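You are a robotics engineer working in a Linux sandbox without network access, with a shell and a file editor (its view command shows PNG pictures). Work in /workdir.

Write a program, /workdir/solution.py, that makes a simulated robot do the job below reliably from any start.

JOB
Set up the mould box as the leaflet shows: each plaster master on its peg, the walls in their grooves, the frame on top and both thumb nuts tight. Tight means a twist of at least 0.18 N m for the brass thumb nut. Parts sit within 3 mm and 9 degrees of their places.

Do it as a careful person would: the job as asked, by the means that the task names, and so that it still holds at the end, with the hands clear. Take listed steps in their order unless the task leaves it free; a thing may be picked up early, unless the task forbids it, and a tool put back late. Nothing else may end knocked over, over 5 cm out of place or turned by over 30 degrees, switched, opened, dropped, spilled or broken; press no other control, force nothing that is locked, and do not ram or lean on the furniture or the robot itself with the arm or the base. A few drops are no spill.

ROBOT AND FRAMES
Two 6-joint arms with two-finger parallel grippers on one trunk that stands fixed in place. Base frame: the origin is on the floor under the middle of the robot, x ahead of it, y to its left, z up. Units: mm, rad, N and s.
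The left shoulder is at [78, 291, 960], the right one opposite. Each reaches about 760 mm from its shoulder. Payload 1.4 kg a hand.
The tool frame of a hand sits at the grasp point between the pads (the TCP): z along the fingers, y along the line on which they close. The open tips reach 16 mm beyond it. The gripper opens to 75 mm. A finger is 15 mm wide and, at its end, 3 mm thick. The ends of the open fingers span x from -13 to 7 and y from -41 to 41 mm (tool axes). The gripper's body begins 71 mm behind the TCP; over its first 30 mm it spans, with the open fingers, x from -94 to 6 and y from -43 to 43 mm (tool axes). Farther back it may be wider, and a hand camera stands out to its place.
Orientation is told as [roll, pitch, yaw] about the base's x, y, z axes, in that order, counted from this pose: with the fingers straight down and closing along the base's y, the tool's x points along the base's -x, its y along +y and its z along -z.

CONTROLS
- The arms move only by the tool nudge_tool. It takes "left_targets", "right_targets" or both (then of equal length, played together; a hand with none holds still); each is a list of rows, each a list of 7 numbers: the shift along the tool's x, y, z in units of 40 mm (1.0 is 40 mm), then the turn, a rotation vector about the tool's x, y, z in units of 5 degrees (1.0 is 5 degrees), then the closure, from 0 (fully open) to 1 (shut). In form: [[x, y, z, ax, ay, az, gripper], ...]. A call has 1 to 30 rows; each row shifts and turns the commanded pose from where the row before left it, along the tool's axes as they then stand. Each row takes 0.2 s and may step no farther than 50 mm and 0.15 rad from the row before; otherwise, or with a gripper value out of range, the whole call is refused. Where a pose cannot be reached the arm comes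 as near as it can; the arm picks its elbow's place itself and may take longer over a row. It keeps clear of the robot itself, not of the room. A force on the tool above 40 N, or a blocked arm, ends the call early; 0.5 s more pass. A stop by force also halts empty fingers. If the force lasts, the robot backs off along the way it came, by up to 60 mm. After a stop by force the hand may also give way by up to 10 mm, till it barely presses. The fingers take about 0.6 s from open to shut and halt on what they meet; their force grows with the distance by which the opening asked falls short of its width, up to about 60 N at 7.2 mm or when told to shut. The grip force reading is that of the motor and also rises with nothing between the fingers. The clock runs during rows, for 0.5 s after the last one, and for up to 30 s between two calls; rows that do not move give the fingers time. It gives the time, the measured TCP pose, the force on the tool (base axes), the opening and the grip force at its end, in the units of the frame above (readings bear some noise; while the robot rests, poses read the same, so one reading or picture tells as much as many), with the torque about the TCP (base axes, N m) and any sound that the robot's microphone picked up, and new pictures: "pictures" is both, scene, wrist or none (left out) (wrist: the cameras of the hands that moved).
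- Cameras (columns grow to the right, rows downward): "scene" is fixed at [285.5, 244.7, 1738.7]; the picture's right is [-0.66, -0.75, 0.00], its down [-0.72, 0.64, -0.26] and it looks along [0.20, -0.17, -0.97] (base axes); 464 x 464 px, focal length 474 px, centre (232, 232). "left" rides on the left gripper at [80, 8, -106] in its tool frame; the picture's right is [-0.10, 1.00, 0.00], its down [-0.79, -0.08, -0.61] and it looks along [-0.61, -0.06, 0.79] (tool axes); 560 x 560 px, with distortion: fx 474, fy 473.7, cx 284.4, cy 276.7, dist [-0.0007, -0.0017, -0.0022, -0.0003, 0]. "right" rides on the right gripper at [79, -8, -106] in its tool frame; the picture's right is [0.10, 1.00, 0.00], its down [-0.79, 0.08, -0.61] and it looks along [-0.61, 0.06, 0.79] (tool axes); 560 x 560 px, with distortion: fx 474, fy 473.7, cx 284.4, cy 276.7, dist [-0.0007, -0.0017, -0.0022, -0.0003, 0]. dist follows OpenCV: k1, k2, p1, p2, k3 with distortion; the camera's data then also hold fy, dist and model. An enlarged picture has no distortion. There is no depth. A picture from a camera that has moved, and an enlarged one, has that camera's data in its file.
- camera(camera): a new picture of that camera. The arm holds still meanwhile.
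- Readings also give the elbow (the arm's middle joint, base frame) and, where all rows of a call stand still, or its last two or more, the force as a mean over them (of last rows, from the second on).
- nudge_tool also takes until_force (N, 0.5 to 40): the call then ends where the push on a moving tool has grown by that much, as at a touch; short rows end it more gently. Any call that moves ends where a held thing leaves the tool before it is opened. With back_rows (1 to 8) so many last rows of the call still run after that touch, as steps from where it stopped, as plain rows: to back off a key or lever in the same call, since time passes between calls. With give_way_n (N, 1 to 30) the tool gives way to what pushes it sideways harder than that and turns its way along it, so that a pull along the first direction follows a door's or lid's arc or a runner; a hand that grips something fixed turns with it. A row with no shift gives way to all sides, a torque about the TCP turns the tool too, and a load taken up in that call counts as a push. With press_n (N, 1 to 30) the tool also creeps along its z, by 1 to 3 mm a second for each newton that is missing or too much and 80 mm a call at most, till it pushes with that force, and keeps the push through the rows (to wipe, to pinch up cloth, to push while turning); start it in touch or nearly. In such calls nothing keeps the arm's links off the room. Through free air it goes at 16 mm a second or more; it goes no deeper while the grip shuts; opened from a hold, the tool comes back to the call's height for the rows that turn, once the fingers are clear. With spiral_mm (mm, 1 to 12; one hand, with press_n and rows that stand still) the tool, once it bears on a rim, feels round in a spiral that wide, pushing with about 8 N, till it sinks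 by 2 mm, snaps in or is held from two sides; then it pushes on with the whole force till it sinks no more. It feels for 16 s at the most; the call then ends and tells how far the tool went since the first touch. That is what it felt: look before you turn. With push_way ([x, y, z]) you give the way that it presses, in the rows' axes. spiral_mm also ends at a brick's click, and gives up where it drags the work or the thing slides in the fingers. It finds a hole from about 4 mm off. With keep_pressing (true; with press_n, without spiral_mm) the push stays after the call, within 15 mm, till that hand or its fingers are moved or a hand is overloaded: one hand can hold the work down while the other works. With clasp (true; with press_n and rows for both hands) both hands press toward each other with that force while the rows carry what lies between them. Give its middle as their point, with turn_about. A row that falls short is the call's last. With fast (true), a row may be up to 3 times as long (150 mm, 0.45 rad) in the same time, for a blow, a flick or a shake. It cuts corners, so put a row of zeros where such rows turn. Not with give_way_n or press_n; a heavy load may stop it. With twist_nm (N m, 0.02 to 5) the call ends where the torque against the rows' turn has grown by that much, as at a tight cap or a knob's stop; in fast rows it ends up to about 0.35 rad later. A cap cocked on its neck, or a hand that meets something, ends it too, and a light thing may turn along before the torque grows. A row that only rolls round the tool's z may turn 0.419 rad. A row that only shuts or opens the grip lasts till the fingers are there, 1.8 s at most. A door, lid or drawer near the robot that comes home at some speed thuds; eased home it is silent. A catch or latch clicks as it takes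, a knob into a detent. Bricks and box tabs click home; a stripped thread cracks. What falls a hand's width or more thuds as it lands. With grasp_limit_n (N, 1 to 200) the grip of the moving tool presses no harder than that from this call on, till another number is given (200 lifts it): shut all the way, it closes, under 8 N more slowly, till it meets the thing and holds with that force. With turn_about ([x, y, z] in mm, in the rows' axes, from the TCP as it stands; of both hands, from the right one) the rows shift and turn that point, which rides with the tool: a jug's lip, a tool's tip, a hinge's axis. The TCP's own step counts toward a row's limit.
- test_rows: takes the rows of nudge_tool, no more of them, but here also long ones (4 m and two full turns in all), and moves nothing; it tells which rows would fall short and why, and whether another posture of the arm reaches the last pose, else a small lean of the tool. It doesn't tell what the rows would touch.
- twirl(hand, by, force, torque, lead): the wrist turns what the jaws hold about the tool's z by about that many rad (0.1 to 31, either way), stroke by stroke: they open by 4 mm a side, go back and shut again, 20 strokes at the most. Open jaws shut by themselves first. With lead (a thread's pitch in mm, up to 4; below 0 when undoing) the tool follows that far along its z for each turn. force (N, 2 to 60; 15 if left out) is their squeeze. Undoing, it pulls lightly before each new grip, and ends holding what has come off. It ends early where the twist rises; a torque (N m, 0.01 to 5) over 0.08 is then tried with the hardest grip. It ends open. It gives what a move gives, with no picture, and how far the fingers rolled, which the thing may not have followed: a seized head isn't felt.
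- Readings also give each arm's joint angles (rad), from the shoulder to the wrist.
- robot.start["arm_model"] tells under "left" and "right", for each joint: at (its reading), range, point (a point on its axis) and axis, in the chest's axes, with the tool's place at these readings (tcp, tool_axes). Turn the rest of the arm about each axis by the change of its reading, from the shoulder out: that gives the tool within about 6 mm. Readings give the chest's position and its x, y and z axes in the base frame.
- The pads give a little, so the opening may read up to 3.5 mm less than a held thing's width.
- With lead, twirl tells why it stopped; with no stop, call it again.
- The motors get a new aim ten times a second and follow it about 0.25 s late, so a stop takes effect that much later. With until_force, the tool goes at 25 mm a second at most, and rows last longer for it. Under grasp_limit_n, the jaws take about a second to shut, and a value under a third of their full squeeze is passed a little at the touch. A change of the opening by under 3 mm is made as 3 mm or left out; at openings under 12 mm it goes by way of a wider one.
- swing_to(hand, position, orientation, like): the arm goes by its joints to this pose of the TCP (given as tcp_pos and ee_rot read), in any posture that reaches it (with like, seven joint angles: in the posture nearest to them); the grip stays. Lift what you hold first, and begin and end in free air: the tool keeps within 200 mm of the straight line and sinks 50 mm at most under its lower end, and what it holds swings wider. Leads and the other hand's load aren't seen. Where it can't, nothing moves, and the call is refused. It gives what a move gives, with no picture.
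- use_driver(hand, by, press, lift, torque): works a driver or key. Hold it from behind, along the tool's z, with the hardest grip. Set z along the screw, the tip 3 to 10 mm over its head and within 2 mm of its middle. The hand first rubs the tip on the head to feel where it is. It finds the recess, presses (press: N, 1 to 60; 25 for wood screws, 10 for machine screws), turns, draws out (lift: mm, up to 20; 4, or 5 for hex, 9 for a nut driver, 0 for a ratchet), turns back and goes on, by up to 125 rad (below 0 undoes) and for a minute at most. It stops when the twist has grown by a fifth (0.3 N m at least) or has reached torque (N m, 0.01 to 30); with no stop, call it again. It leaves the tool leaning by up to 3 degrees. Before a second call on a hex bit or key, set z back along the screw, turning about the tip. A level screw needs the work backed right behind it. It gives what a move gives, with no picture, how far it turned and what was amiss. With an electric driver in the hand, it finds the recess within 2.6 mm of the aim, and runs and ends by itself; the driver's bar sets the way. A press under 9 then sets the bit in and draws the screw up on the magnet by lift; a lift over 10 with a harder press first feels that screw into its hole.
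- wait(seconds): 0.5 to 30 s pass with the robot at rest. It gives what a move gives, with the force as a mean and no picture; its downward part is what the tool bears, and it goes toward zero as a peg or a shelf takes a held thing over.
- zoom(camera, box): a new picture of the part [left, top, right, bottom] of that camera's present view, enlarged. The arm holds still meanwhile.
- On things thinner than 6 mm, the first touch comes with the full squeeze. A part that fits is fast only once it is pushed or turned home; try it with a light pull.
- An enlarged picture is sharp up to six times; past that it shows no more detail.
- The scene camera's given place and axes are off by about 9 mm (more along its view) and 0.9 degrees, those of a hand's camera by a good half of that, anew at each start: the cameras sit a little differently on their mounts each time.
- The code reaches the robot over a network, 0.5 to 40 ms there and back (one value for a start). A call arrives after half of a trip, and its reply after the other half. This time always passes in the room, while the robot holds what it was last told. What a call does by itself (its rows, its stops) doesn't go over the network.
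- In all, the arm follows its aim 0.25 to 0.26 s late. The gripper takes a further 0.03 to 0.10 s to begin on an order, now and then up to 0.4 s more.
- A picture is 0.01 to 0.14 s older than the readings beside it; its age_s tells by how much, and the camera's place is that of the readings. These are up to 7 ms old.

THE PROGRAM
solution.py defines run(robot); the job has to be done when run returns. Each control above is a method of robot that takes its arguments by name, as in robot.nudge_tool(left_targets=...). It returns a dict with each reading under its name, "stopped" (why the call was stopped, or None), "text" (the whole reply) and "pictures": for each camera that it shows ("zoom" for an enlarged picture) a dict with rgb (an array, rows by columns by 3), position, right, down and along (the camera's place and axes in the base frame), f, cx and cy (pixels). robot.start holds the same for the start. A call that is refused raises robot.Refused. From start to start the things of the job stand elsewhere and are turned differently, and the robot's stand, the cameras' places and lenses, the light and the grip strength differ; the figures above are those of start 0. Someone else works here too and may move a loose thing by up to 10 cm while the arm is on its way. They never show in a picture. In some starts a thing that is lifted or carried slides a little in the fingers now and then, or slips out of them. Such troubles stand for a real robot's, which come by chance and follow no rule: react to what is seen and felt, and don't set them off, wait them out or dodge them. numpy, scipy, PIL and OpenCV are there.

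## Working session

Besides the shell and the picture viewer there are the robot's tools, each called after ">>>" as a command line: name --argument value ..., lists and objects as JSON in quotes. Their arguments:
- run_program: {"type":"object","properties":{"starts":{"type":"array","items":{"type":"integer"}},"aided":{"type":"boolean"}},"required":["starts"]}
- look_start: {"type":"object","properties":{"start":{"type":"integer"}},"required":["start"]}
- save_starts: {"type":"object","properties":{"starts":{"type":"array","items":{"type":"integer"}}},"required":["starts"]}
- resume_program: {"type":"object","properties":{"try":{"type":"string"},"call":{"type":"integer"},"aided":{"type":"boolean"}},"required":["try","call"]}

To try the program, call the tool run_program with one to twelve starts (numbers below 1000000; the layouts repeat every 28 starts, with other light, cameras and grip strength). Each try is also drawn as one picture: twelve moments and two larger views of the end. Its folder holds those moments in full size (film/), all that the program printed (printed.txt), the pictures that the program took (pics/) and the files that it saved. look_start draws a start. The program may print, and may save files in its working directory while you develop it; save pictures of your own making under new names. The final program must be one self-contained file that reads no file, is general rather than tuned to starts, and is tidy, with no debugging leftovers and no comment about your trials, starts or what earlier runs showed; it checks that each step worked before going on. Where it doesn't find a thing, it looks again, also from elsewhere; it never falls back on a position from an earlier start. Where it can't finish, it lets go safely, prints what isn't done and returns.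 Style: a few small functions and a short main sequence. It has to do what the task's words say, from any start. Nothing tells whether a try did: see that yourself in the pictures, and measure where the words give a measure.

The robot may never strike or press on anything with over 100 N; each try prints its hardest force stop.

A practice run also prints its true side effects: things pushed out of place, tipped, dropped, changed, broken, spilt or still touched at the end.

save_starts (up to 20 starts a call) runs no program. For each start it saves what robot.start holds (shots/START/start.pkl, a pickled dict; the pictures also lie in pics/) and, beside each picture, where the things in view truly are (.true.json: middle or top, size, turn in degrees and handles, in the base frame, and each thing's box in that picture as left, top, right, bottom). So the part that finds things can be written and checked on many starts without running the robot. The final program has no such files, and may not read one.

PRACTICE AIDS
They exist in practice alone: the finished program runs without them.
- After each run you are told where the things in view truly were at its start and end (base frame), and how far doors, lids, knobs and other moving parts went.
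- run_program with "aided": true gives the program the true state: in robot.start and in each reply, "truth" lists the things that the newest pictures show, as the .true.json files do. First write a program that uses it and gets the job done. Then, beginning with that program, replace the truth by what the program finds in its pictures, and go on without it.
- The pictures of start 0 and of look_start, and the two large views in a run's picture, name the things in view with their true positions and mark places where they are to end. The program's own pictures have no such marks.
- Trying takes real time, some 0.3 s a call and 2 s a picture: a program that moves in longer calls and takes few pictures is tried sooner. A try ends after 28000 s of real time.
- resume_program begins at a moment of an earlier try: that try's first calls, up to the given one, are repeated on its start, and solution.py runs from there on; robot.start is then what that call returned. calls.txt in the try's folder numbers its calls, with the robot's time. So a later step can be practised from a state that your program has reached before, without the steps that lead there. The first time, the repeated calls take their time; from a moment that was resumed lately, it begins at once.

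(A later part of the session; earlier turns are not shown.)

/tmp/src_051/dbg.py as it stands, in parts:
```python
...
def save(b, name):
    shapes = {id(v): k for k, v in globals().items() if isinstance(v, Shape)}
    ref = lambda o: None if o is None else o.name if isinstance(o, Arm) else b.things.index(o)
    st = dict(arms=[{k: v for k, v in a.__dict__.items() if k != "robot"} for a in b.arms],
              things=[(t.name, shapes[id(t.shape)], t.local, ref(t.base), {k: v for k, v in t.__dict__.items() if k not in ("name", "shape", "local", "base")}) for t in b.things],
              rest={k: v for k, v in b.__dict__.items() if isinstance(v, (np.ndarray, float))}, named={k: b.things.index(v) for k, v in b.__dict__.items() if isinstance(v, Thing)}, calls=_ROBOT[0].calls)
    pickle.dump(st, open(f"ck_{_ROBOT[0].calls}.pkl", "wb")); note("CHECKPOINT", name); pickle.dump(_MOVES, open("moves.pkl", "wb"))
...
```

View /workdir/v/retries.png

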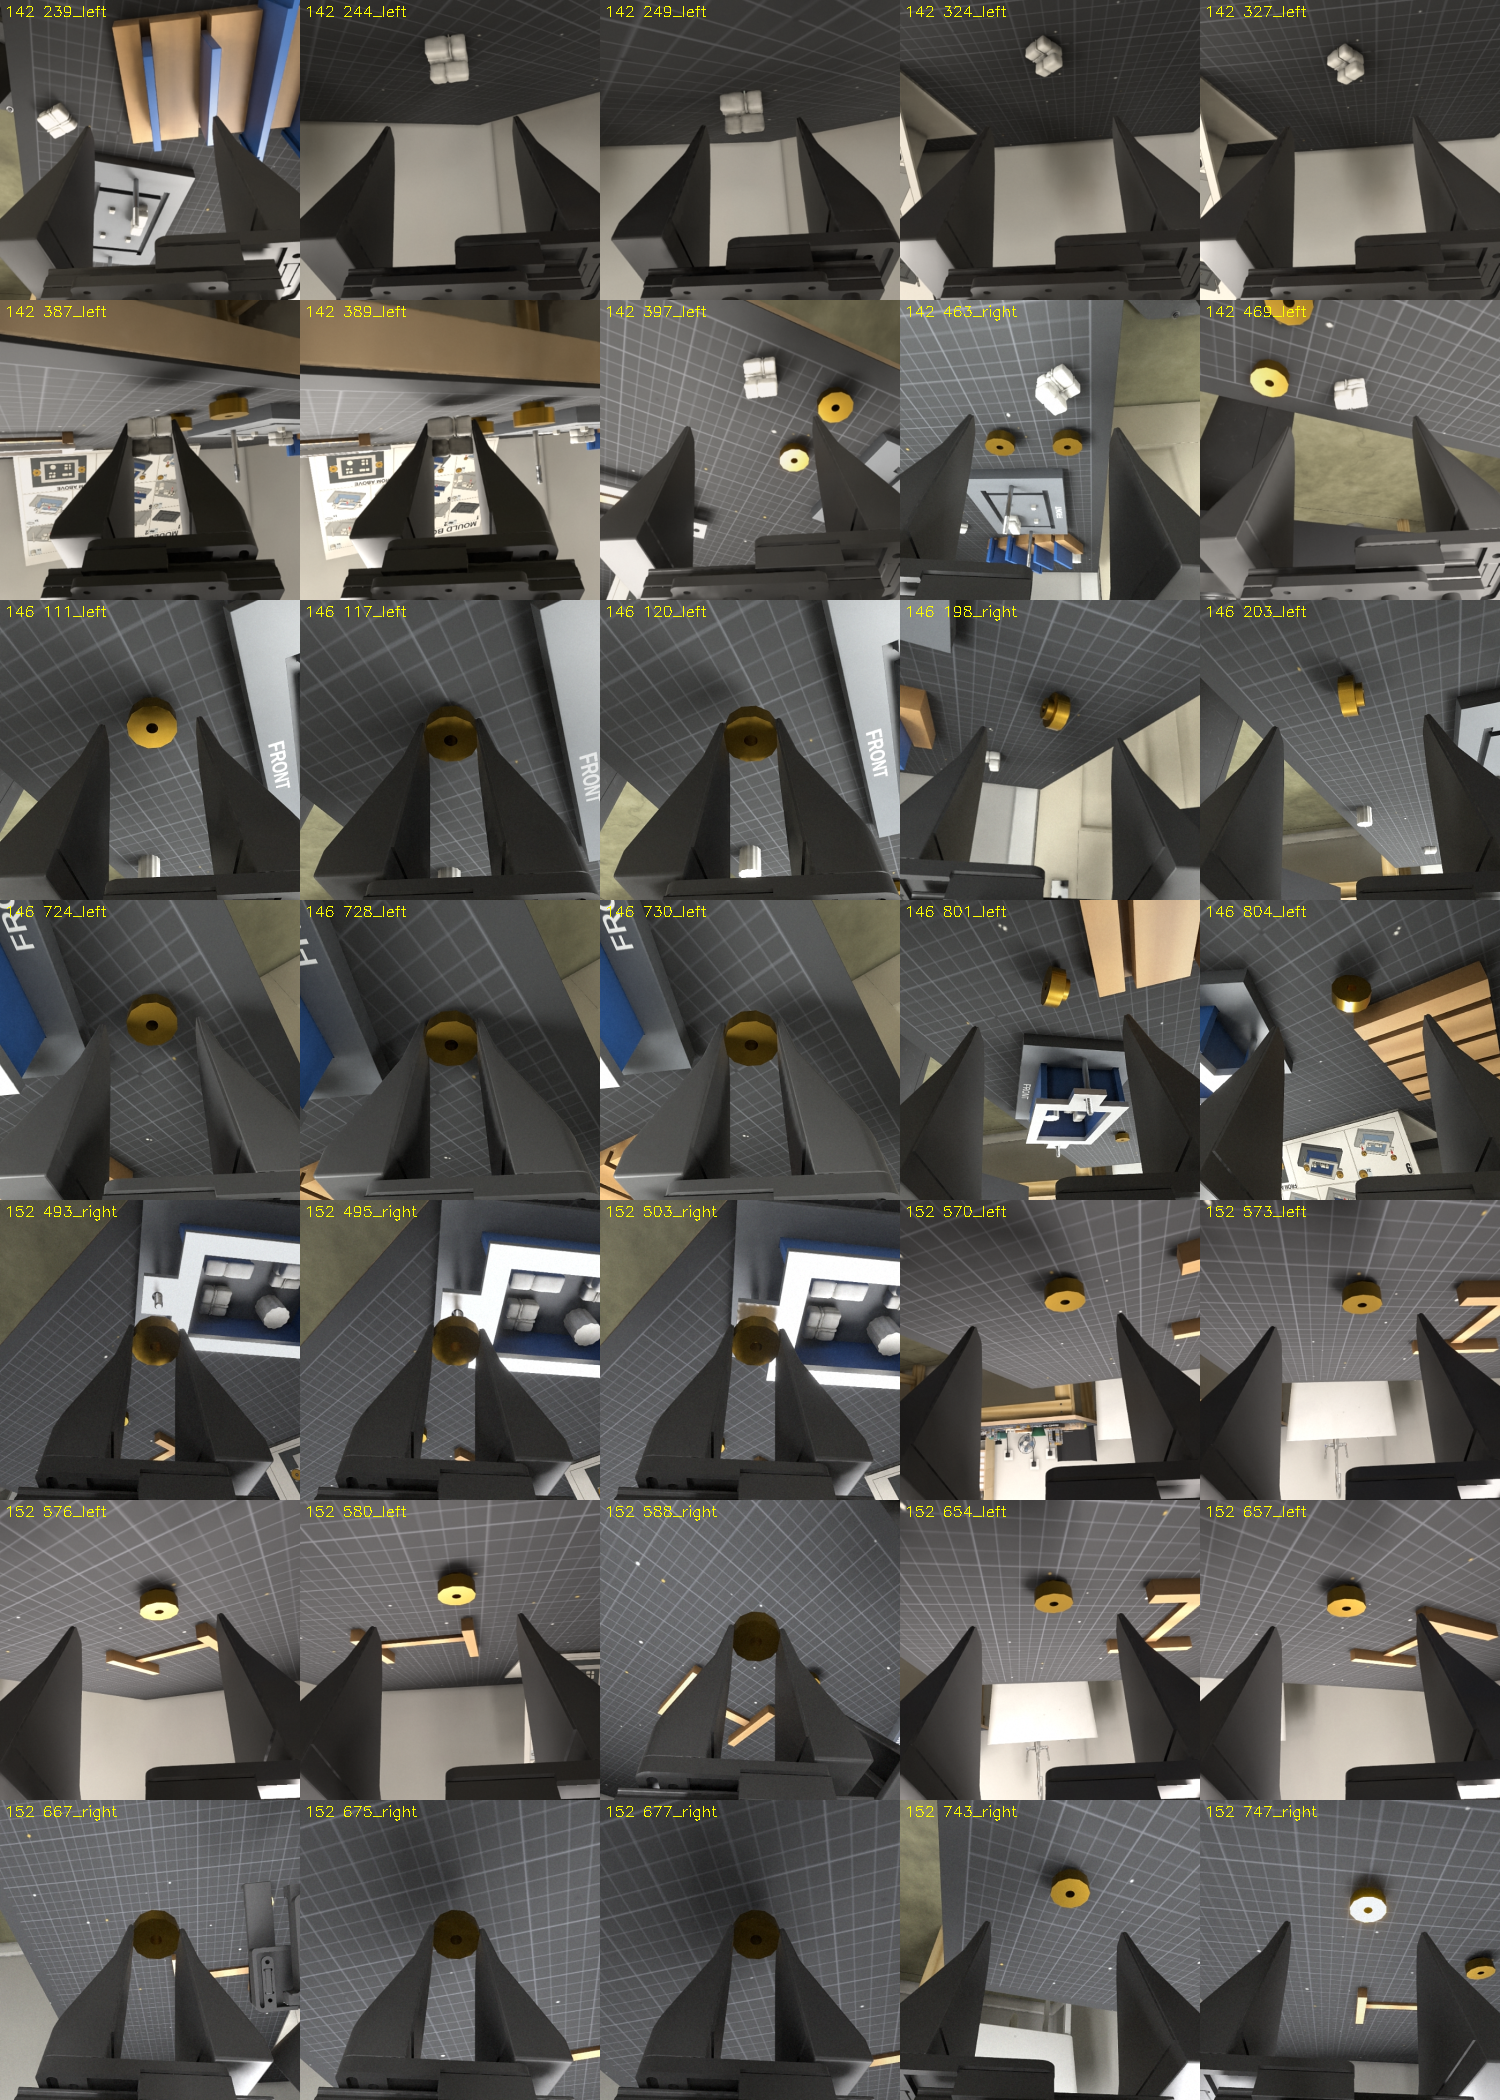

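```bash
cd /workdir && cmp solution.py bak/final_055.py && echo same && wc -l solution.py && grep -n "dbg\|open(\|truth\|pickle" solution.py | head; cat dev/t49.py; python3 dev/t49.py 144 | tail -60
```

```text
same
2391 solution.py
import glob,json,sys,numpy as np
for s in sys.argv[1:]:
    R=glob.glob(f'/workdir/runs/*_start{s}')[-1]
    fs=sorted(glob.glob(R+'/pics/*.json'),key=lambda f:int(f.split('/')[-1].split('_')[0]))
    out=[]
    for f in fs:
        d=json.load(open(f)); n=f.split('/')[-1][:-5]
        if 'scene' in n: continue
        p=np.array(d['position']); out.append(f"{n.split('_')[0]}{n.split('_')[1][0]}({p[0]:.0f},{p[1]:.0f},{p[2]:.0f})")
    print(s,' '.join(out[20:]))
144 079l(250,172,928) 082l(247,166,887) 087l(245,165,872) 089l(246,165,895) 093l(228,302,898) 095l(230,304,885) 104l(367,158,932) 106l(366,159,888) 119l(313,193,914) 122l(261,365,928) 125l(261,367,890) 129l(263,368,873) 131l(264,368,898) 134l(278,173,920) 137l(275,171,899) 146l(276,170,886) 151l(275,171,924) 154l(205,56,922) 158l(205,55,894) 161l(204,55,869) 163l(204,56,893) 167l(356,33,913) 169l(354,36,888) 176l(354,36,874) 182l(355,36,912) 188r(282,-97,923) 191r(283,-95,891) 197r(284,-94,869) 200r(284,-95,891) 203r(448,50,917) 205r(446,51,898) 213r(447,52,886) 218r(446,50,920) 225l(223,-170,916) 227l(223,-170,877) 234l(222,-170,862) 236l(222,-169,883) 239l(370,177,922) 241l(368,178,893) 245l(370,176,883) 251l(370,176,923) 254l(524,437,949) 256l(524,436,916) 260l(523,437,918) 264l(302,184,935) 266l(303,182,914) 269l(304,181,902) 274l(303,182,940) 277l(537,260,943) 280l(539,261,912) 285l(536,261,908) 288l(268,114,934) 290l(269,114,911) 294l(270,113,900) 299l(270,113,939) 302l(412,280,945) 304l(410,281,911) 310l(410,282,913) 314l(348,208,976) 316l(348,204,951) 324l(349,204,938) 329l(350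,203,941) 333l(456,276,948) 335l(452,276,913) 341l(450,277,913) 345l(455,154,974) 347l(456,152,952) 354l(456,152,939) 359l(455,152,939) 364r(452,-222,925) 366r(450,-223,887) 372r(449,-223,887) 375r(416,41,954) 377r(414,40,930) 384r(416,43,920) 389r(416,42,944) 395l(399,324,927) 397l(400,324,886) 400l(401,324,872) 402l(399,325,894) 405l(249,211,974) 407l(248,211,951) 415l(249,211,938) 420l(249,210,977) 423l(215,164,917) 426l(215,165,878) 429l(215,165,864) 431l(215,165,888) 434l(398,0,961) 437l(395,-0,942) 440l(395,-2,930) 445l(395,-1,962) 448l(424,-10,976) 451l(424,-10,923) 468l(424,-12,920) 487l(424,-11,920) 504l(424,-11,919) 521l(424,-11,919) 539l(424,-11,918) 556l(424,-11,918) 574l(424,-11,917) 592l(276,62,978) 595l(279,61,921) 611l(279,61,923) 627l(278,62,921) 641l(278,61,921) 658l(279,61,919) 673l(278,60,919) 689l(279,62,918) 706l(280,61,918) 726l(279,62,916) 743l(280,61,916) 759l(422,-14,974) 762l(425,-11,920) 783l(426,-10,914) 810l(279,63,972) 814l(278,62,915)
```

```bash
cd /workdir && ls runs/055_start144 runs/055_start144/film | head -50; cat runs/055_start144/printed.txt | head -40; cat dev/ends055.py
```

```text
runs/055_start144:
calls.txt
film
film.png
pics
printed.txt
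solution.py

runs/055_start144/film:
00_0s.png
01_37s.png
02_78s.png
03_150s.png
04_217s.png
05_301s.png
06_376s.png
07_519s.png
08_720s.png
09_889s.png
10_1041s.png
11_1179s.png
The mould box is set up.
import numpy as np
D={142:"415 111 776 -93;433 135 763 87;428 82 765 -93;395 87 766 0;401 139 760 177;376 113 770 87,454 109 770 -93;417 170 770 -3,412 52 770 -3;414 110 795 -93;411 30 805 0,419 191 805 0",
143:"444 190 776 79;422 168 763 80;434 221 765 79;466 211 766 0;454 160 760 79;482 183 770 -101,406 198 770 79;454 248 770 169,433 132 770 169;445 191 795 -101;459 270 805 0,429 111 805 0",
144:"357 103 776 -26;342 130 763 154;389 104 765 -25;371 75 766 0;326 101 760 154;341 68 770 155,374 138 770 -25;;357 103 795 -26;285 138 805 0,430 68 805 0",
145:"361 48 776 126;362 17 763 -54;332 62 765 126;362 79 766 0;390 34 760 36;392 71 770 -54;326 96 770 -144,396 1 770 36;360 47 795 -54;313 114 805 0,408 -17 805 0",
146:"419 45 776 -119;446 60 763 -119;418 13 765 -120;391 33 766 0;419 77 760 -29;385 64 770 61,453 26 770 -119;448 96 770 -29;419 44 795 -119;379 -26 805 0,458 116 805 0",
147:"415 104 776 -88;431 131 763 92;431 77 765 -88;397 80 766 0;398 132 760 -178;376 104 770 92,454 105 770 -88;412 163 770 -178,416 46 770 1;416 104 795 -88;417 23 805 0,412 185 805 0",
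148:"417 88 776 77;395 67 763 77;409 119 765 77;441 107 766 0;426 58 760 167;455 79 770 -103,379 97 770 76;431 145 770 167;416 88 795 -103;399 9 805 0,436 167 805 0",
149:"361 38 776 -46;355 69 763 -46;391 29 765 -46;364 8 766 0;330 47 760 133;333 12 770 134,389 65 770 -46;;362 38 795 -46;305 97 805 0,417 -20 805 0",
150:"365 105 776 149;378 77 763 -31;333 107 765 149;354 133 766 0;397 104 760 -31;385 139 770 -31,345 72 770 149;314 135 770 -121,416 75 770 59;365 106 795 -31;434 63 805 0,295 147 805 0",
151:"437 91 776 -119;464 106 763 61;437 59 765 -119;408 80 766 0;437 123 760 -29;472 72 770 -119,403 110 770 61;466 143 770 151;437 90 795 -119;476 162 805 0,397 21 805 0",
152:"414 89 776 39;384 86 763 38;427 118 765 39;445 89 766 0;403 59 760 38;438 58 770 -142,390 119 770 39;460 126 770 128;414 89 795 -142;351 38 805 0,478 139 805 0",
153:"347 96 776 -53;344 126 763 128;376 83 765 -53;347 65 766 0;317 108 760 -143;378 120 770 -53;311 143 770 -143,383 49 770 -143;348 96 795 -53;298 160 805 0,396 31 805 0"}
S=[([(-26,17,0)],763.5,180),([(28,15,0)],765,360),([(24,-19,0)],766,0),([(-28,-16,0)],760,90),([(0,39,0),(0,-39,180)],770,360),([(-59,0,90),(59,0,90)],770,180),([(0,0,0)],795,180),([(-81,0,0),(81,0,0)],805.5,0)]
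for k,s in D.items():
    g=[[np.array(x.split(),float) for x in p.split(',') if x] for p in s.split(';')];p=g[0][0];a=np.radians(p[3]);R=np.array([[np.cos(a),np.sin(a)],[-np.sin(a),np.cos(a)]]);worst=[0,0];n=0
    for things,(seats,z,per) in zip(g[1:],S):
        for t in things:
            l=R@(t[:2]-p[:2]);q=min(seats,key=lambda q:np.hypot(*(l-q[:2])));n+=1
            worst=np.maximum(worst,[np.linalg.norm([*(l-q[:2]),t[2]-z]),abs((t[3]-p[3]-q[2]+per/2)%per-per/2) if per else 0])
    print(k,n,'of 11 listed; worst mm, deg',worst.round(1))
```

```bash
cd /workdir && for s in 145 146 148 149 151 152 153; do python3 dev/t49.py $s | cut -c1-2600; echo; done
```

```text
145 081l(379,160,924) 084l(373,157,882) 097l(260,74,906) 100l(296,361,919) 104l(295,364,882) 108l(295,365,862) 110l(293,365,886) 114l(286,-31,916) 116l(285,-33,898) 121l(285,-34,884) 127l(285,-33,922) 130l(243,214,915) 133l(241,213,883) 137l(242,214,858) 139l(241,214,882) 144l(387,98,918) 146l(388,96,898) 149l(388,96,885) 155l(387,97,924) 160l(233,-224,938) 162l(235,-227,910) 169l(234,-227,882) 172l(233,-225,902) 175l(287,25,920) 177l(284,28,894) 184l(286,28,883) 189l(285,29,918) 195r(291,-234,917) 197r(290,-231,877) 201r(292,-230,862) 203r(292,-231,886) 207r(434,-15,919) 209r(436,-14,898) 218r(437,-14,889) 220r(435,-16,891) 225r(436,-15,883) 231r(436,-15,923) 236l(491,270,953) 239l(488,270,915) 244l(488,272,914) 248l(271,90,924) 251l(271,88,906) 255l(272,86,894) 260l(272,87,933) 263l(539,440,958) 266l(538,441,921) 273l(537,441,918) 276l(335,138,924) 278l(333,138,905) 284l(335,136,893) 289l(335,136,931) 292l(406,274,952) 294l(404,276,912) 300l(403,277,916) 304l(450,40,979) 306l(452,38,959) 314l(452,36,946) 319l(451,37,947) 324l(449,275,952) 327l(445,276,913) 331l(445,275,917) 334l(246,50,972) 336l(247,47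,950) 342l(247,45,938) 348l(246,45,940) 353r(468,-207,928) 355r(466,-209,890) 360r(465,-211,888) 364r(375,-27,957) 366r(374,-28,933) 372r(374,-27,922) 377r(374,-27,948) 380r(226,-224,922) 383r(225,-224,878) 387r(227,-226,866) 389r(226,-226,890) 392r(348,51,970) 394r(350,51,950) 398r(350,50,939) 403r(349,49,973) 408r(622,-271,933) 410r(620,-274,890) 417r(613,-276,873) 419r(611,-277,889) 422r(377,97,971) 424r(380,98,948) 430r(380,98,940) 436r(379,97,980) 439r(480,-29,995) 442r(479,-29,938) 461r(481,-31,937) 478r(479,-31,937) 495r(480,-30,936) 515r(480,-31,936) 533r(479,-32,936) 550r(480,-32,934) 568r(480,-31,934) 590l(284,28,995) 593l(284,28,938) 608l(284,28,938) 626l(284,28,937) 642l(284,28,937) 658l(284,28,935) 673l(286,27,936) 690l(285,28,934) 707l(285,27,934) 725l(286,28,932) 742l(287,28,932) 764r(480,-32,990) 767r(480,-31,934) 786r(480,-33,932) 813l(286,28,989) 816l(287,28,933)

146 079r(318,-4,923) 081r(317,-2,894) 089r(316,-2,868) 092r(316,-1,890) 095r(276,-12,893) 097r(276,-12,881) 108l(456,159,921) 111l(452,159,883) 117l(452,158,867) 120l(452,158,889) 133l(264,177,1096) 137l(310,299,1109) 140l(313,407,1077) 143l(333,148,1106) 147l(417,145,1050) 150l(418,366,1053) 153l(362,296,1078) 157l(262,182,1095) 160l(220,340,1093) 167r(262,-205,1096) 170r(311,-323,1110) 173r(310,-432,1079) 177r(338,-168,1111) 180r(420,-168,1060) 183r(423,-383,1056) 186r(374,-320,1078) 190r(276,-209,1093) 193r(227,-360,1098) 198r(441,5,853) 203l(437,288,893) 207l(286,236,890) 210l(304,74,895) 216r(426,-70,897) 219r(329,-201,894) 222r(436,-321,895) 226r(511,-254,922) 229r(442,5,860) 235l(437,286,898) 238l(284,235,897) 241l(304,74,900) 245l(265,219,841) 249l(264,211,811) 253l(263,207,789) 255l(262,207,814) 258l(352,170,914) 261l(348,169,901) 271r(390,30,899) 278l(446,239,893) 281l(285,258,894) 284l(233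,106,894) 288l(492,152,928) 290l(491,152,885) 304l(435,174,907) 309l(498,170,954) 311l(499,171,917) 322l(382,173,939) 326l(605,300,823) 330l(608,300,789) 337l(612,299,776) 339l(611,299,796) 342l(454,502,795) 344l(458,504,787) 352l(539,299,924) 356l(540,300,885) 359l(540,300,866) 361l(539,298,888) 366l(492,122,914) 368l(492,125,892) 376l(491,123,881) 379l(487,115,886) 383l(487,115,924) 388l(421,263,920) 390l(424,264,887) 393l(424,264,863) 395l(423,264,886) 398l(434,295,888) 400l(433,293,875) 407l(430,452,914) 411l(432,451,887) 416l(432,452,866) 418l(430,452,889) 422l(364,-54,915) 424l(367,-53,896) 434l(365,-54,881) 439l(364,-55,922) 443l(384,2,921) 445l(388,1,893) 450l(386,1,869) 452l(385,1,893) 455l(324,79,920) 457l(324,79,894) 462l(322,79,884) 467l(323,79,921) 472r(407,-406,922) 476r(406,-408,880) 482r(406,-408,864) 484r(405,-408,886) 487r(491,44,911) 489r(494,43,894) 498r(494,42,878) 503r(493,42,918) 509l(506,334,948) 511l(507,334,915) 518l(505,332,915) 521l(497,86,933) 523l(499,93,910) 530l(501,89,902) 532l(498,92,906) 539l(499,90,899) 544l(499,92,937) 549l(514,165,948) 554l(517,163,916) 561l(516,163,914) 565l(428,130,929) 567l(431,130,907) 571l(431,129,896) 576l(432,129,935) 580l(428,124,964) 583l(430,126,918) 592l(430,125,945) 595l(464,330,951) 597l(465,329,913) 601l(464,329,916) 604l(377,145,971) 606l(377,146,949) 613l(378,145,933) 619l(378,144,936) 622l(428,125,960) 625l(429,126,918) 631l(428,126,945) 634l(425,330,951) 636l(423,329,912) 645l(527,328,931) 648l(490,170,950) 650l(489,169,917) 655l(488,169,916) 658l(321,36,976) 660l(323,42,950) 666l(322,39,939) 671l(321,41,938) 674l(428,128,960) 677l(429,125,918) 683l(428,126,944) 689r(500,-345,870) 692r(5

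148 082l(384,150,922) 085l(382,147,890) 092l(382,147,865) 094l(381,146,890) 098l(380,267,888) 101l(380,270,872) 110l(520,161,920) 113l(518,161,880) 119l(518,161,866) 121l(516,163,887) 124l(444,303,888) 126l(449,303,875) 135l(500,228,922) 137l(500,227,890) 143l(501,227,869) 146l(500,227,891) 149l(382,370,892) 151l(383,370,878) 159l(472,147,873) 163l(474,146,828) 177l(316,207,851) 181l(438,379,922) 183l(434,380,888) 186l(433,380,867) 188l(433,379,892) 192l(320,94,919) 194l(322,96,898) 201l(322,94,884) 207l(322,96,924) 210l(298,127,922) 213l(297,127,887) 216l(297,128,863) 218l(296,128,888) 222l(334,148,917) 224l(337,148,893) 231l(335,147,881) 236l(334,148,920) 240l(300,352,925) 243l(300,352,890) 249l(300,352,866) 251l(300,353,892) 255l(393,170,919) 257l(392,170,895) 260l(393,169,882) 265l(392,170,919) 268l(513,286,922) 273l(511,288,880) 276l(511,287,864) 278l(509,289,886) 282l(398,-19,910) 284l(399,-21,888) 292l(398,-22,880) 297l(397,-21,915) 302l(619,388,952) 306l(620,391,914) 310l(615,391,908) 314l(348,16,928) 317l(347,17,906) 323l(350,15,896) 328l(348,15,935) 331l(351,20,961) 333l(353,20,918) 341l(351,21,944) 344l(455,281,950) 346l(452,280,917) 354l(369,317,934) 357l(489,262,948) 362l(490,261,917) 368l(489,262,912) 371l(425,-2,927) 373l(427,-3,907) 382l(424,-4,894) 387l(424,-3,933) 390l(414,299,948) 393l(415,299,916) 398l(414,299,919) 402l(328,59,972) 404l(332,62,952) 408l(331,61,939) 413l(330,60,939) 416l(377,315,954) 418l(375,316,914) 427l(451,282,934) 430l(447,283,947) 432l(446,284,914) 436l(446,284,916) 439l(358,176,973) 441l(357,176,950) 445l(357,175,938) 449l(358,175,903) 451l(357,174,910) 458l(357,174,939) 461l(428,1,954) 465l(427,1,917) 474l(428,1,944) 477l(353,21,963) 480l(352,20,917) 486l(350,22,945) 491r(488,-265,887) 494r(491,-267,847) 503r(483,-268,842) 506r(279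,30,912) 508r(277,30,894) 515r(281,33,878) 520r(281,32,909) 526l(356,171,925) 530l(360,171,882) 534l(359,171,866) 536l(359,171,889) 540l(464,58,967) 542l(464,60,943) 550l(464,60,939) 552l(464,60,942) 556l(465,60,939) 558l(462,52,948) 565l(467,56,939) 567l(464,60,941) 576l(464,60,939) 578l(466,63,941) 585l(466,59,932) 590l(465,60,972) 595r(357,-306,917) 600r(356,-307,876) 606r(356,-305,864) 608r(357,-305,887) 611r(340,-176,892) 613r(338,-175,879) 622l(278,-146,926) 625l(282,-148,887) 631l(281,-147,871) 633l(280,-146,890) 638l(468,240,971) 640l(470,240,945) 647l(469,240,933) 652l(469,240,972) 658r(482,-16,978) 661r(481,-17,927) 682r(482,-16,922) 700r(483,-17,922) 719r(482,-18,919) 738r(483,-15,920) 757r(483,-16,919) 775r(483,-16,918) 794r(483,-15,917) 815l(436,82,986) 818l(437,86,926) 8

149 082l(340,162,925) 085l(338,160,884) 090l(339,158,869) 092l(339,159,892) 096l(323,247,894) 098l(325,250,880) 107l(406,131,934) 109l(406,131,891) 122l(281,65,920) 126l(513,365,843) 128l(515,367,809) 136l(515,367,788) 138l(513,367,809) 141l(327,361,812) 143l(327,362,799) 151l(388,379,927) 153l(386,382,892) 157l(386,382,874) 159l(386,382,898) 162l(316,135,933) 164l(316,134,910) 170l(316,133,899) 175l(316,134,939) 179l(334,256,929) 181l(332,257,896) 185l(333,257,874) 187l(333,257,897) 191l(464,86,912) 193l(464,83,892) 203l(463,82,879) 208l(463,83,918) 214r(280,-256,924) 217r(279,-255,892) 221r(279,-255,868) 223r(278,-255,892) 227r(307,-51,920) 229r(307,-50,898) 236r(307,-51,885) 242r(307,-52,921) 247l(279,95,910) 251l(280,95,869) 255l(279,95,856) 257l(279,95,881) 260l(279,1,913) 262l(272,-4,884) 270l(277,1,874) 275l(277,1,912) 279l(514,329,948) 281l(514,330,916) 289l(428,350,938) 292l(518,333,948) 295l(520,335,916) 300l(520,334,914) 303l(346,134,944) 305l(345,132,923) 309l(346,131,911) 315l(346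,132,949) 318l(509,162,945) 322l(512,163,911) 326l(510,162,907) 331l(288,79,937) 333l(289,81,916) 337l(290,80,905) 342l(290,80,944) 345l(430,185,947) 348l(429,186,910) 352l(430,186,912) 355l(268,35,968) 357l(268,34,945) 360l(268,33,931) 363l(268,34,896) 368l(268,33,936) 371l(389,193,945) 373l(388,196,912) 382l(459,181,929) 386l(502,335,948) 389l(502,335,915) 393l(501,335,917) 396l(472,50,973) 398l(472,49,952) 405l(472,49,944) 409l(471,49,906) 411l(472,48,913) 415l(471,49,905) 419l(471,50,943) 424r(494,-117,927) 428r(493,-117,888) 434r(492,-118,883) 437r(270,67,952) 439r(269,65,927) 446r(271,67,916) 452r(270,66,943) 455r(373,-236,923) 460r(366,-237,880) 464r(362,-236,865) 466r(362,-236,888) 469r(242,152,967) 471r(242,152,944) 478r(244,152,934) 483r(243,152,970) 486r(444,-189,922) 489r(441,-190,881) 494r(432,-191,867) 496r(432,-190,890) 501r(474,-76,968) 503r(475,-75,945) 509r(475,-75,935) 514r(475,-76,971) 519l(295,24,976) 522l(293,25,920) 539l(293,25,919) 556l(293,25,919) 571l(294,25,919) 588l(294,24,918) 603l(293,24,917) 620l(294,23,916) 637l(295,24,916) 655r(490,-51,988) 658r(490,-50,933) 679r(491,-52,931) 697r(490,-51,930) 715r(491,-50,930) 733r(490,-50,930) 751r(490,-51,929) 768r(491,-51,928) 786r(490,-51,928) 807r(491,-52,928) 827r(490,-51,927) 850l(296,24,972) 853l(294,25,917) 870l(295,25,916) 904r(492,-51,983) 907r(490,-51,928)

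151 080l(490,234,927) 082l(490,231,882) 098l(444,172,910) 102l(511,539,859) 105l(513,536,823) 112l(513,536,802) 114l(512,537,824) 118l(401,300,824) 120l(403,298,812) 128l(559,334,920) 130l(556,334,884) 133l(557,333,864) 135l(556,334,887) 139l(519,162,912) 141l(520,163,891) 149l(520,164,878) 154l(518,164,917) 159l(502,211,856) 161l(504,213,825) 171l(504,214,798) 173l(502,215,820) 176l(394,276,820) 178l(397,276,810) 186l(509,176,919) 188l(508,176,889) 193l(507,177,865) 195l(506,176,887) 199l(373,114,913) 202l(374,113,891) 209l(374,112,879) 214l(373,113,916) 218l(417,372,920) 220l(418,373,887) 223l(418,374,866) 225l(417,373,890) 228l(347,134,917) 230l(347,132,896) 236l(347,132,881) 241l(346,133,920) 244l(541,190,845) 248l(544,191,800) 253l(544,192,787) 255l(545,192,810) 258l(393,260,810) 260l(395,260,798) 268l(510,162,920) 270l(510,163,878) 274l(510,165,865) 276l(509,166,887) 281l(490,182,911) 283l(489,180,888) 289l(490,178,876) 294l(490,179,916) 298l(553,496,947) 300l(553,494,916) 304l(552,494,912) 307l(527,135,927) 309l(528,136,906) 317l(529,134,895) 322l(529,135,935) 325l(524,130,960) 327l(525,129,918) 333l(525,129,945) 338l(477,322,949) 340l(478,324,914) 344l(477,323,915) 349l(458,174,929) 351l(460,172,903) 355l(460,172,894) 360l(460,173,933) 363l(457,166,961) 365l(456,167,917) 372l(456,167,944) 376l(394,325,948) 378l(393,326,914) 382l(392,325,918) 386l(403,194,970) 388l(404,198,948) 395l(402,197,935) 400l(404,197,936) 403l(456,169,959) 405l(458,167,918) 412l(456,169,944) 416l(437,326,951) 419l(435,327,913) 426l(435,327,916) 430l(346,94,970) 432l(347,94,948) 439l(346,94,933) 444l(345,94,935) 447l(455,165,961) 449l(458,167,917) 456l(455,169,944) 461r(514,-160,872) 465r(513,-163,826) 472r(506,-165,824) 475r(272,83,898) 478r(274,86,878) 483r(274,89,868) 488r(274,87,891) 493l(324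,115,923) 496l(325,115,881) 502l(325,114,867) 505l(325,115,890) 508l(420,100,967) 510l(420,102,946) 513l(421,102,934) 518l(420,102,970) 523r(452,-189,920) 526r(448,-191,878) 531r(448,-190,863) 534r(448,-191,886) 537r(341,85,977) 539r(340,85,952) 543r(340,86,945) 548r(340,84,978) 553l(465,80,989) 556l(467,79,933) 574l(466,78,930) 593l(467,78,930) 610l(466,77,930) 629l(466,77,929) 648l(467,77,929) 667l(467,77,929) 685l(466,78,928) 709r(472,12,988) 712r(473,9,932) 729r(473,9,930) 746r(474,10,929) 764r(473,10,929) 781r(473,11,928) 803r(473,9,928) 820r(472,9,927) 839r(473,10,927) 859r(472,10,926) 880r(473,10,926) 904l(466,77,984) 907l(467,78,926) 926l(466,77,926) 951r(471,8,982) 954r(472,9,926)

152 081l(391,206,927) 085l(390,206,881) 101l(313,76,908) 107r(522,-160,885) 112r(521,-159,842) 119r(520,-160,824) 121r(520,-160,847) 124r(406,-342,849) 127r(404,-342,835) 136r(390,-197,919) 138r(388,-196,884) 142r(388,-195,863) 145r(388,-195,886) 148r(322,150,920) 150r(327,144,906) 161r(322,152,888) 166r(323,150,928) 172l(412,368,917) 175l(413,367,888) 178l(414,368,865) 180l(414,368,889) 184l(369,184,913) 186l(374,176,897) 194l(369,181,877) 199l(369,182,918) 203l(425,68,880) 208l(425,68,847) 212l(425,69,825) 214l(424,69,845) 218l(242,294,847) 220l(244,293,834) 227l(270,267,919) 229l(272,267,888) 236l(273,266,865) 238l(272,268,890) 241l(424,171,915) 243l(425,171,892) 252l(428,171,885) 254l(425,172,891) 261l(426,171,880) 266l(425,171,919) 272r(488,8,932) 275r(488,3,884) 280r(489,3,869) 282r(486,3,891) 285r(339,126,922) 287r(342,127,899) 295r(343,126,886) 300r(342,126,922) 306l(511,370,952) 308l(512,371,916) 317l(397,369,937) 320l(489,370,948) 322l(491,374,917) 327l(489,373,914) 330l(319,66,930) 332l(321,65,908) 337l(322,66,898) 343l(321,67,938) 346l(530,203,950) 348l(533,203,916) 352l(531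,202,916) 355l(370,5,931) 357l(372,9,911) 365l(372,7,900) 370l(373,8,940) 373l(445,368,949) 375l(448,367,914) 380l(449,368,918) 383l(313,113,971) 386l(316,110,951) 392l(315,111,939) 395l(315,110,900) 397l(314,111,909) 403l(314,110,900) 407l(314,111,938) 410l(403,364,952) 413l(407,368,914) 421l(507,366,934) 425l(504,208,945) 427l(503,208,916) 431l(502,207,919) 435l(401,190,970) 437l(402,192,946) 442l(404,192,935) 448l(403,192,938) 453r(489,-268,904) 456r(487,-272,858) 460r(485,-273,864) 463r(278,129,936) 465r(276,133,914) 473r(277,133,905) 478r(277,131,930) 481r(393,-182,922) 485r(390,-183,881) 488r(392,-182,866) 490r(391,-183,888) 493r(291,100,977) 495r(291,100,952) 503r(292,102,939) 513l(249,173,1092) 516l(297,294,1107) 519l(301,404,1077) 522l(332,134,1106) 526l(421,132,1060) 529l(421,353,1053) 532l(377,291,1075) 535l(277,183,1098) 538l(224,331,1093) 541r(252,-197,1090) 544r(301,-322,1108) 547r(300,-432,1080) 550r(329,-166,1106) 553r(417,-164,1058) 557r(416,-387,1051) 560r(370,-322,1075) 563r(269,-210,1097) 566r(221,-364,1091) 570l(492,16,850) 573l(420,18,846) 576l(306,-73,846) 580l(290,-148,858) 588r(337,-332,979) 598l(279,174,1099) 601l(329,301,1105) 604l(337,416,1076) 608l(333,173,1105) 611l(421,180,1057) 614l(420,401,1054) 617l(347,321,1076) 620l(245,188,1097) 623l(212,361,1093) 626r(283,-196,1090) 629r(337,-327,1105) 632r(342,-443,1080) 635r(334,-208,1106) 638r(418,-213,1057) 641r(421,-434,1062) 645r(343,-353,1074) 648r(236,-217,1091) 651r(208,-394,1091) 654l(426,23,

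153 082l(418,264,926) 085l(417,262,880) 098l(344,191,914) 102l(506,547,920) 104l(508,548,887) 108l(507,549,867) 111l(506,548,889) 116l(274,87,915) 118l(275,84,895) 126l(276,84,886) 131l(275,85,922) 135l(441,420,920) 142l(260,176,1097) 145l(307,294,1108) 148l(307,403,1077) 152l(335,141,1107) 155l(419,140,1054) 158l(418,359,1055) 161l(369,292,1076) 165l(272,180,1098) 168l(222,333,1094) 172r(262,-207,1098) 176r(308,-325,1108) 179r(310,-434,1074) 182r(337,-174,1110) 185r(421,-172,1060) 189r(422,-387,1053) 192r(374,-321,1078) 195r(273,-205,1091) 198r(228,-364,1095) 204l(395,558,901) 207l(339,503,855) 210l(420,402,902) 214l(581,396,902) 218l(504,418,918) 220l(508,420,891) 227l(508,421,866) 229l(507,421,887) 234l(443,131,913) 236l(443,128,888) 243l(443,127,877) 248l(443,128,916) 251l(594,81,836) 253l(581,84,804) 259l(591,80,787) 267l(585,82,760) 269l(578,84,773) 272l(339,295,783) 275l(345,296,767) 282l(475,272,919) 284l(475,273,889) 287l(475,272,867) 289l(474,274,889) 293l(275,23,919) 295l(276,22,897) 302l(277,22,885) 307l(276,22,924) 310l(489,189,858) 315l(490,194,814) 320l(490,195,798) 322l(487,195,819) 325l(298,252,821) 327l(303,251,808) 335l(446,324,916) 337l(445,324,877) 343l(443,323,862) 345l(442,323,885) 348l(271,177,913) 350l(271,177,890) 354l(271,176,877) 360l(271,176,916) 363l(552,464,947) 365l(552,464,919) 375l(551,463,913) 378l(331,194,930) 380l(330,192,909) 385l(331,192,896) 390l(330,192,935) 393l(469,449,951) 395l(468,448,914) 403l(391,438,940) 407l(526,285,946) 410l(528,288,916) 416l(526,288,915) 420l(269,145,932) 422l(267,145,909) 425l(268,144,896) 431l(269,144,936) 434l(443,282,954) 437l(444,282,915) 441l(443,282,919) 444l(242,99,975) 446l(240,99,950) 453l(238,98,937) 455l(238,98,912) 464l(239,98,941) 467l(270,140,960) 469l(271,140,920) 476l(271,142,946) 479l(332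,189,961) 482l(333,188,918) 490l(331,190,945) 494l(401,277,951) 497l(402,278,916) 505l(467,285,934) 508l(461,284,950) 510l(460,284,916) 515l(461,284,918) 518l(313,7,972) 520l(312,7,951) 525l(312,6,939) 530l(312,6,939) 535r(492,-158,928) 538r(492,-161,886) 546r(491,-161,885) 549r(371,6,951) 551r(371,7,934) 558r(372,9,922) 563r(372,7,950) 569l(426,40,926) 571l(419,47,884) 577l(414,48,869) 579l(413,48,892) 582l(248,229,969) 584l(251,230,943) 591l(251,229,931) 596l(251,229,971) 599l(577,280,922) 601l(568,283,884) 607l(566,283,866) 609l(565,284,887) 612l(328,-12,970) 614l(326,-11,946) 617l(327,-11,936) 622l(326,-10,974) 625l(288,80,991) 628l(290,80,931) 644l(290,80,932) 658l(289,80,931) 673l(290,79,931) 687l(291,81,929) 703l(291,81,929) 721l(292,80,928) 740l(291,80,927) 755l(374,-46,988) 758
```

```bash
cd /workdir && python3 - <<'E'
from PIL import Image, ImageDraw
import glob
R='runs/055_start144/pics/'
ns=['329_left','359_left','389_right','420_left','445_left','810_left']
W=Image.new('RGB',(560*3,560*2))
for i,n in enumerate(ns):
    im=Image.open(R+n+'.png').convert('RGB'); ImageDraw.Draw(im).text((5,5),n,fill=(255,255,0)); W.paste(im,(560*(i%3),560*(i//3)))
W.save('v/w144.png')
E
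```

```text
(no output)
```

View /workdir/v/w144.png

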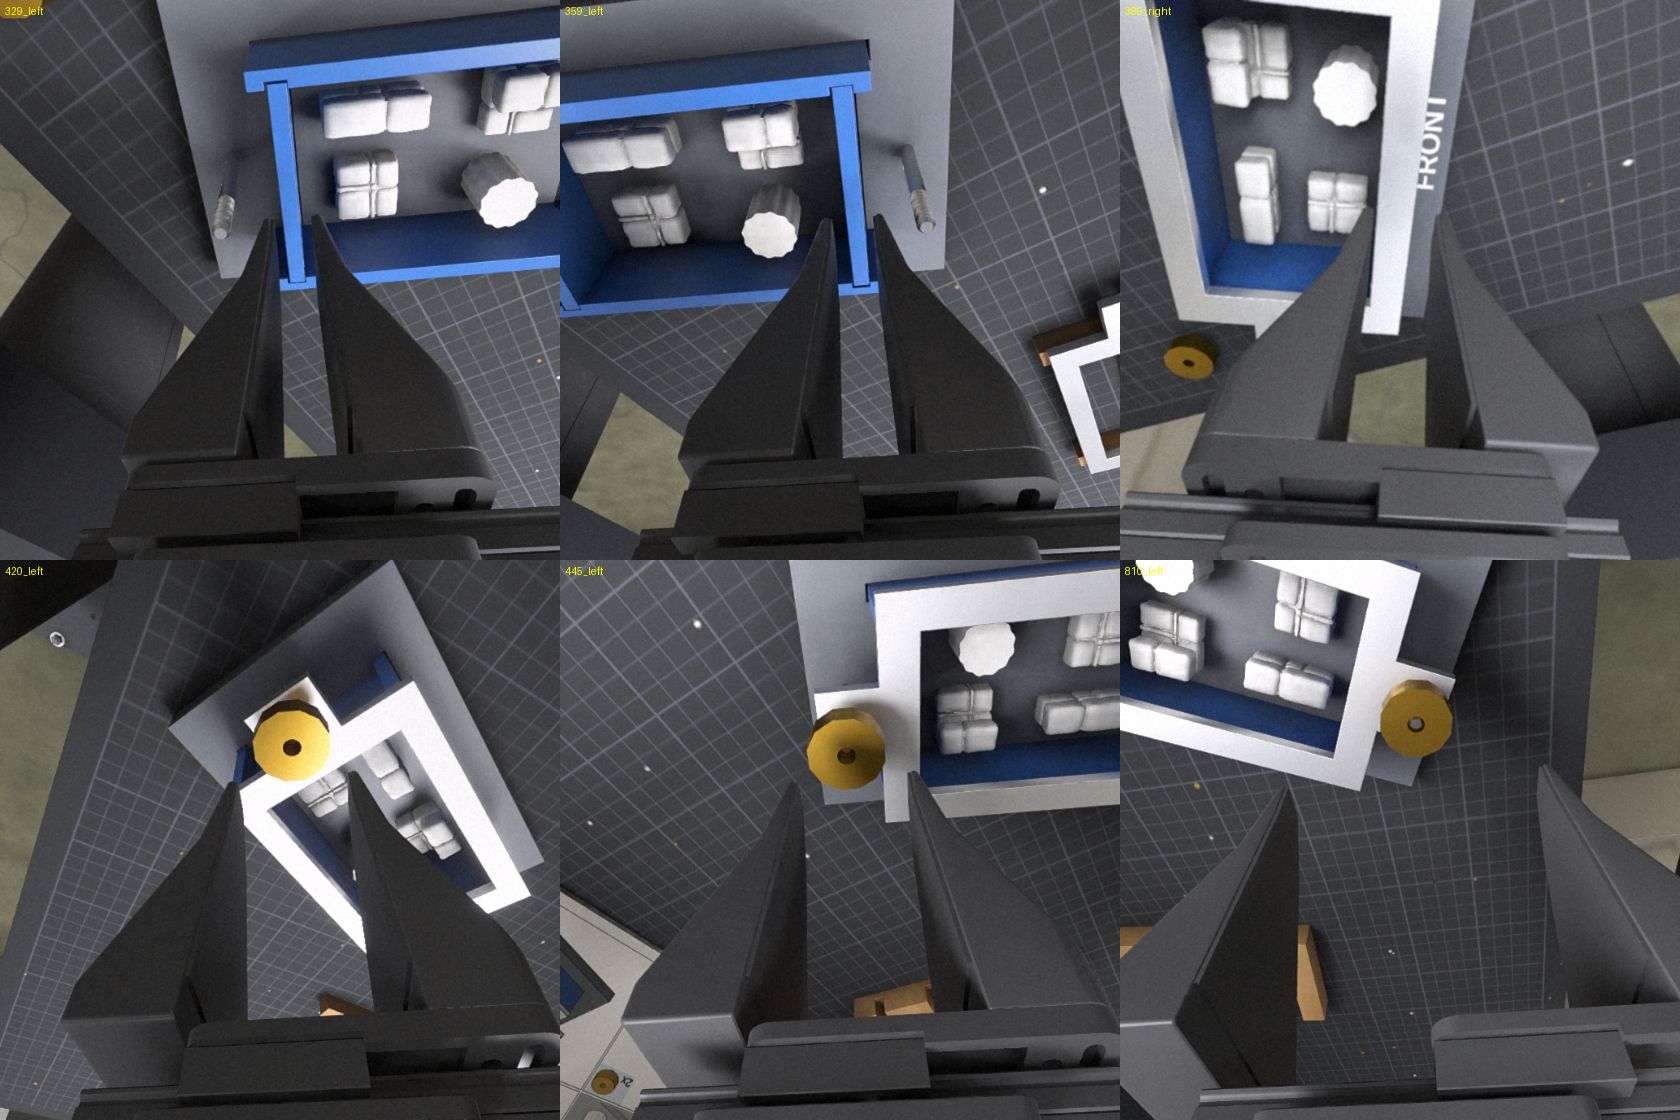

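```bash
cd /workdir && python3 - <<'E'
from PIL import Image, ImageDraw
S=[(145,319),(145,348),(146,619),(146,671),(148,413),(148,458),(149,368),(149,419),(151,400),(151,444),(152,407),(152,448),(153,464),(153,530)]
W=Image.new('RGB',(480*4,330*4))
for i,(s,n) in enumerate(S):
    im=Image.open(f'runs/055_start{s}/pics/{n:03d}_left.png').convert('RGB').crop((0,0,560,385)).resize((480,330)); ImageDraw.Draw(im).text((5,5),f'{s} {n}',fill=(255,255,0)); W.paste(im,(480*(i%4),330*(i//4)))
W.save('v/wrest.png')
E
```

```text
(no output)
```

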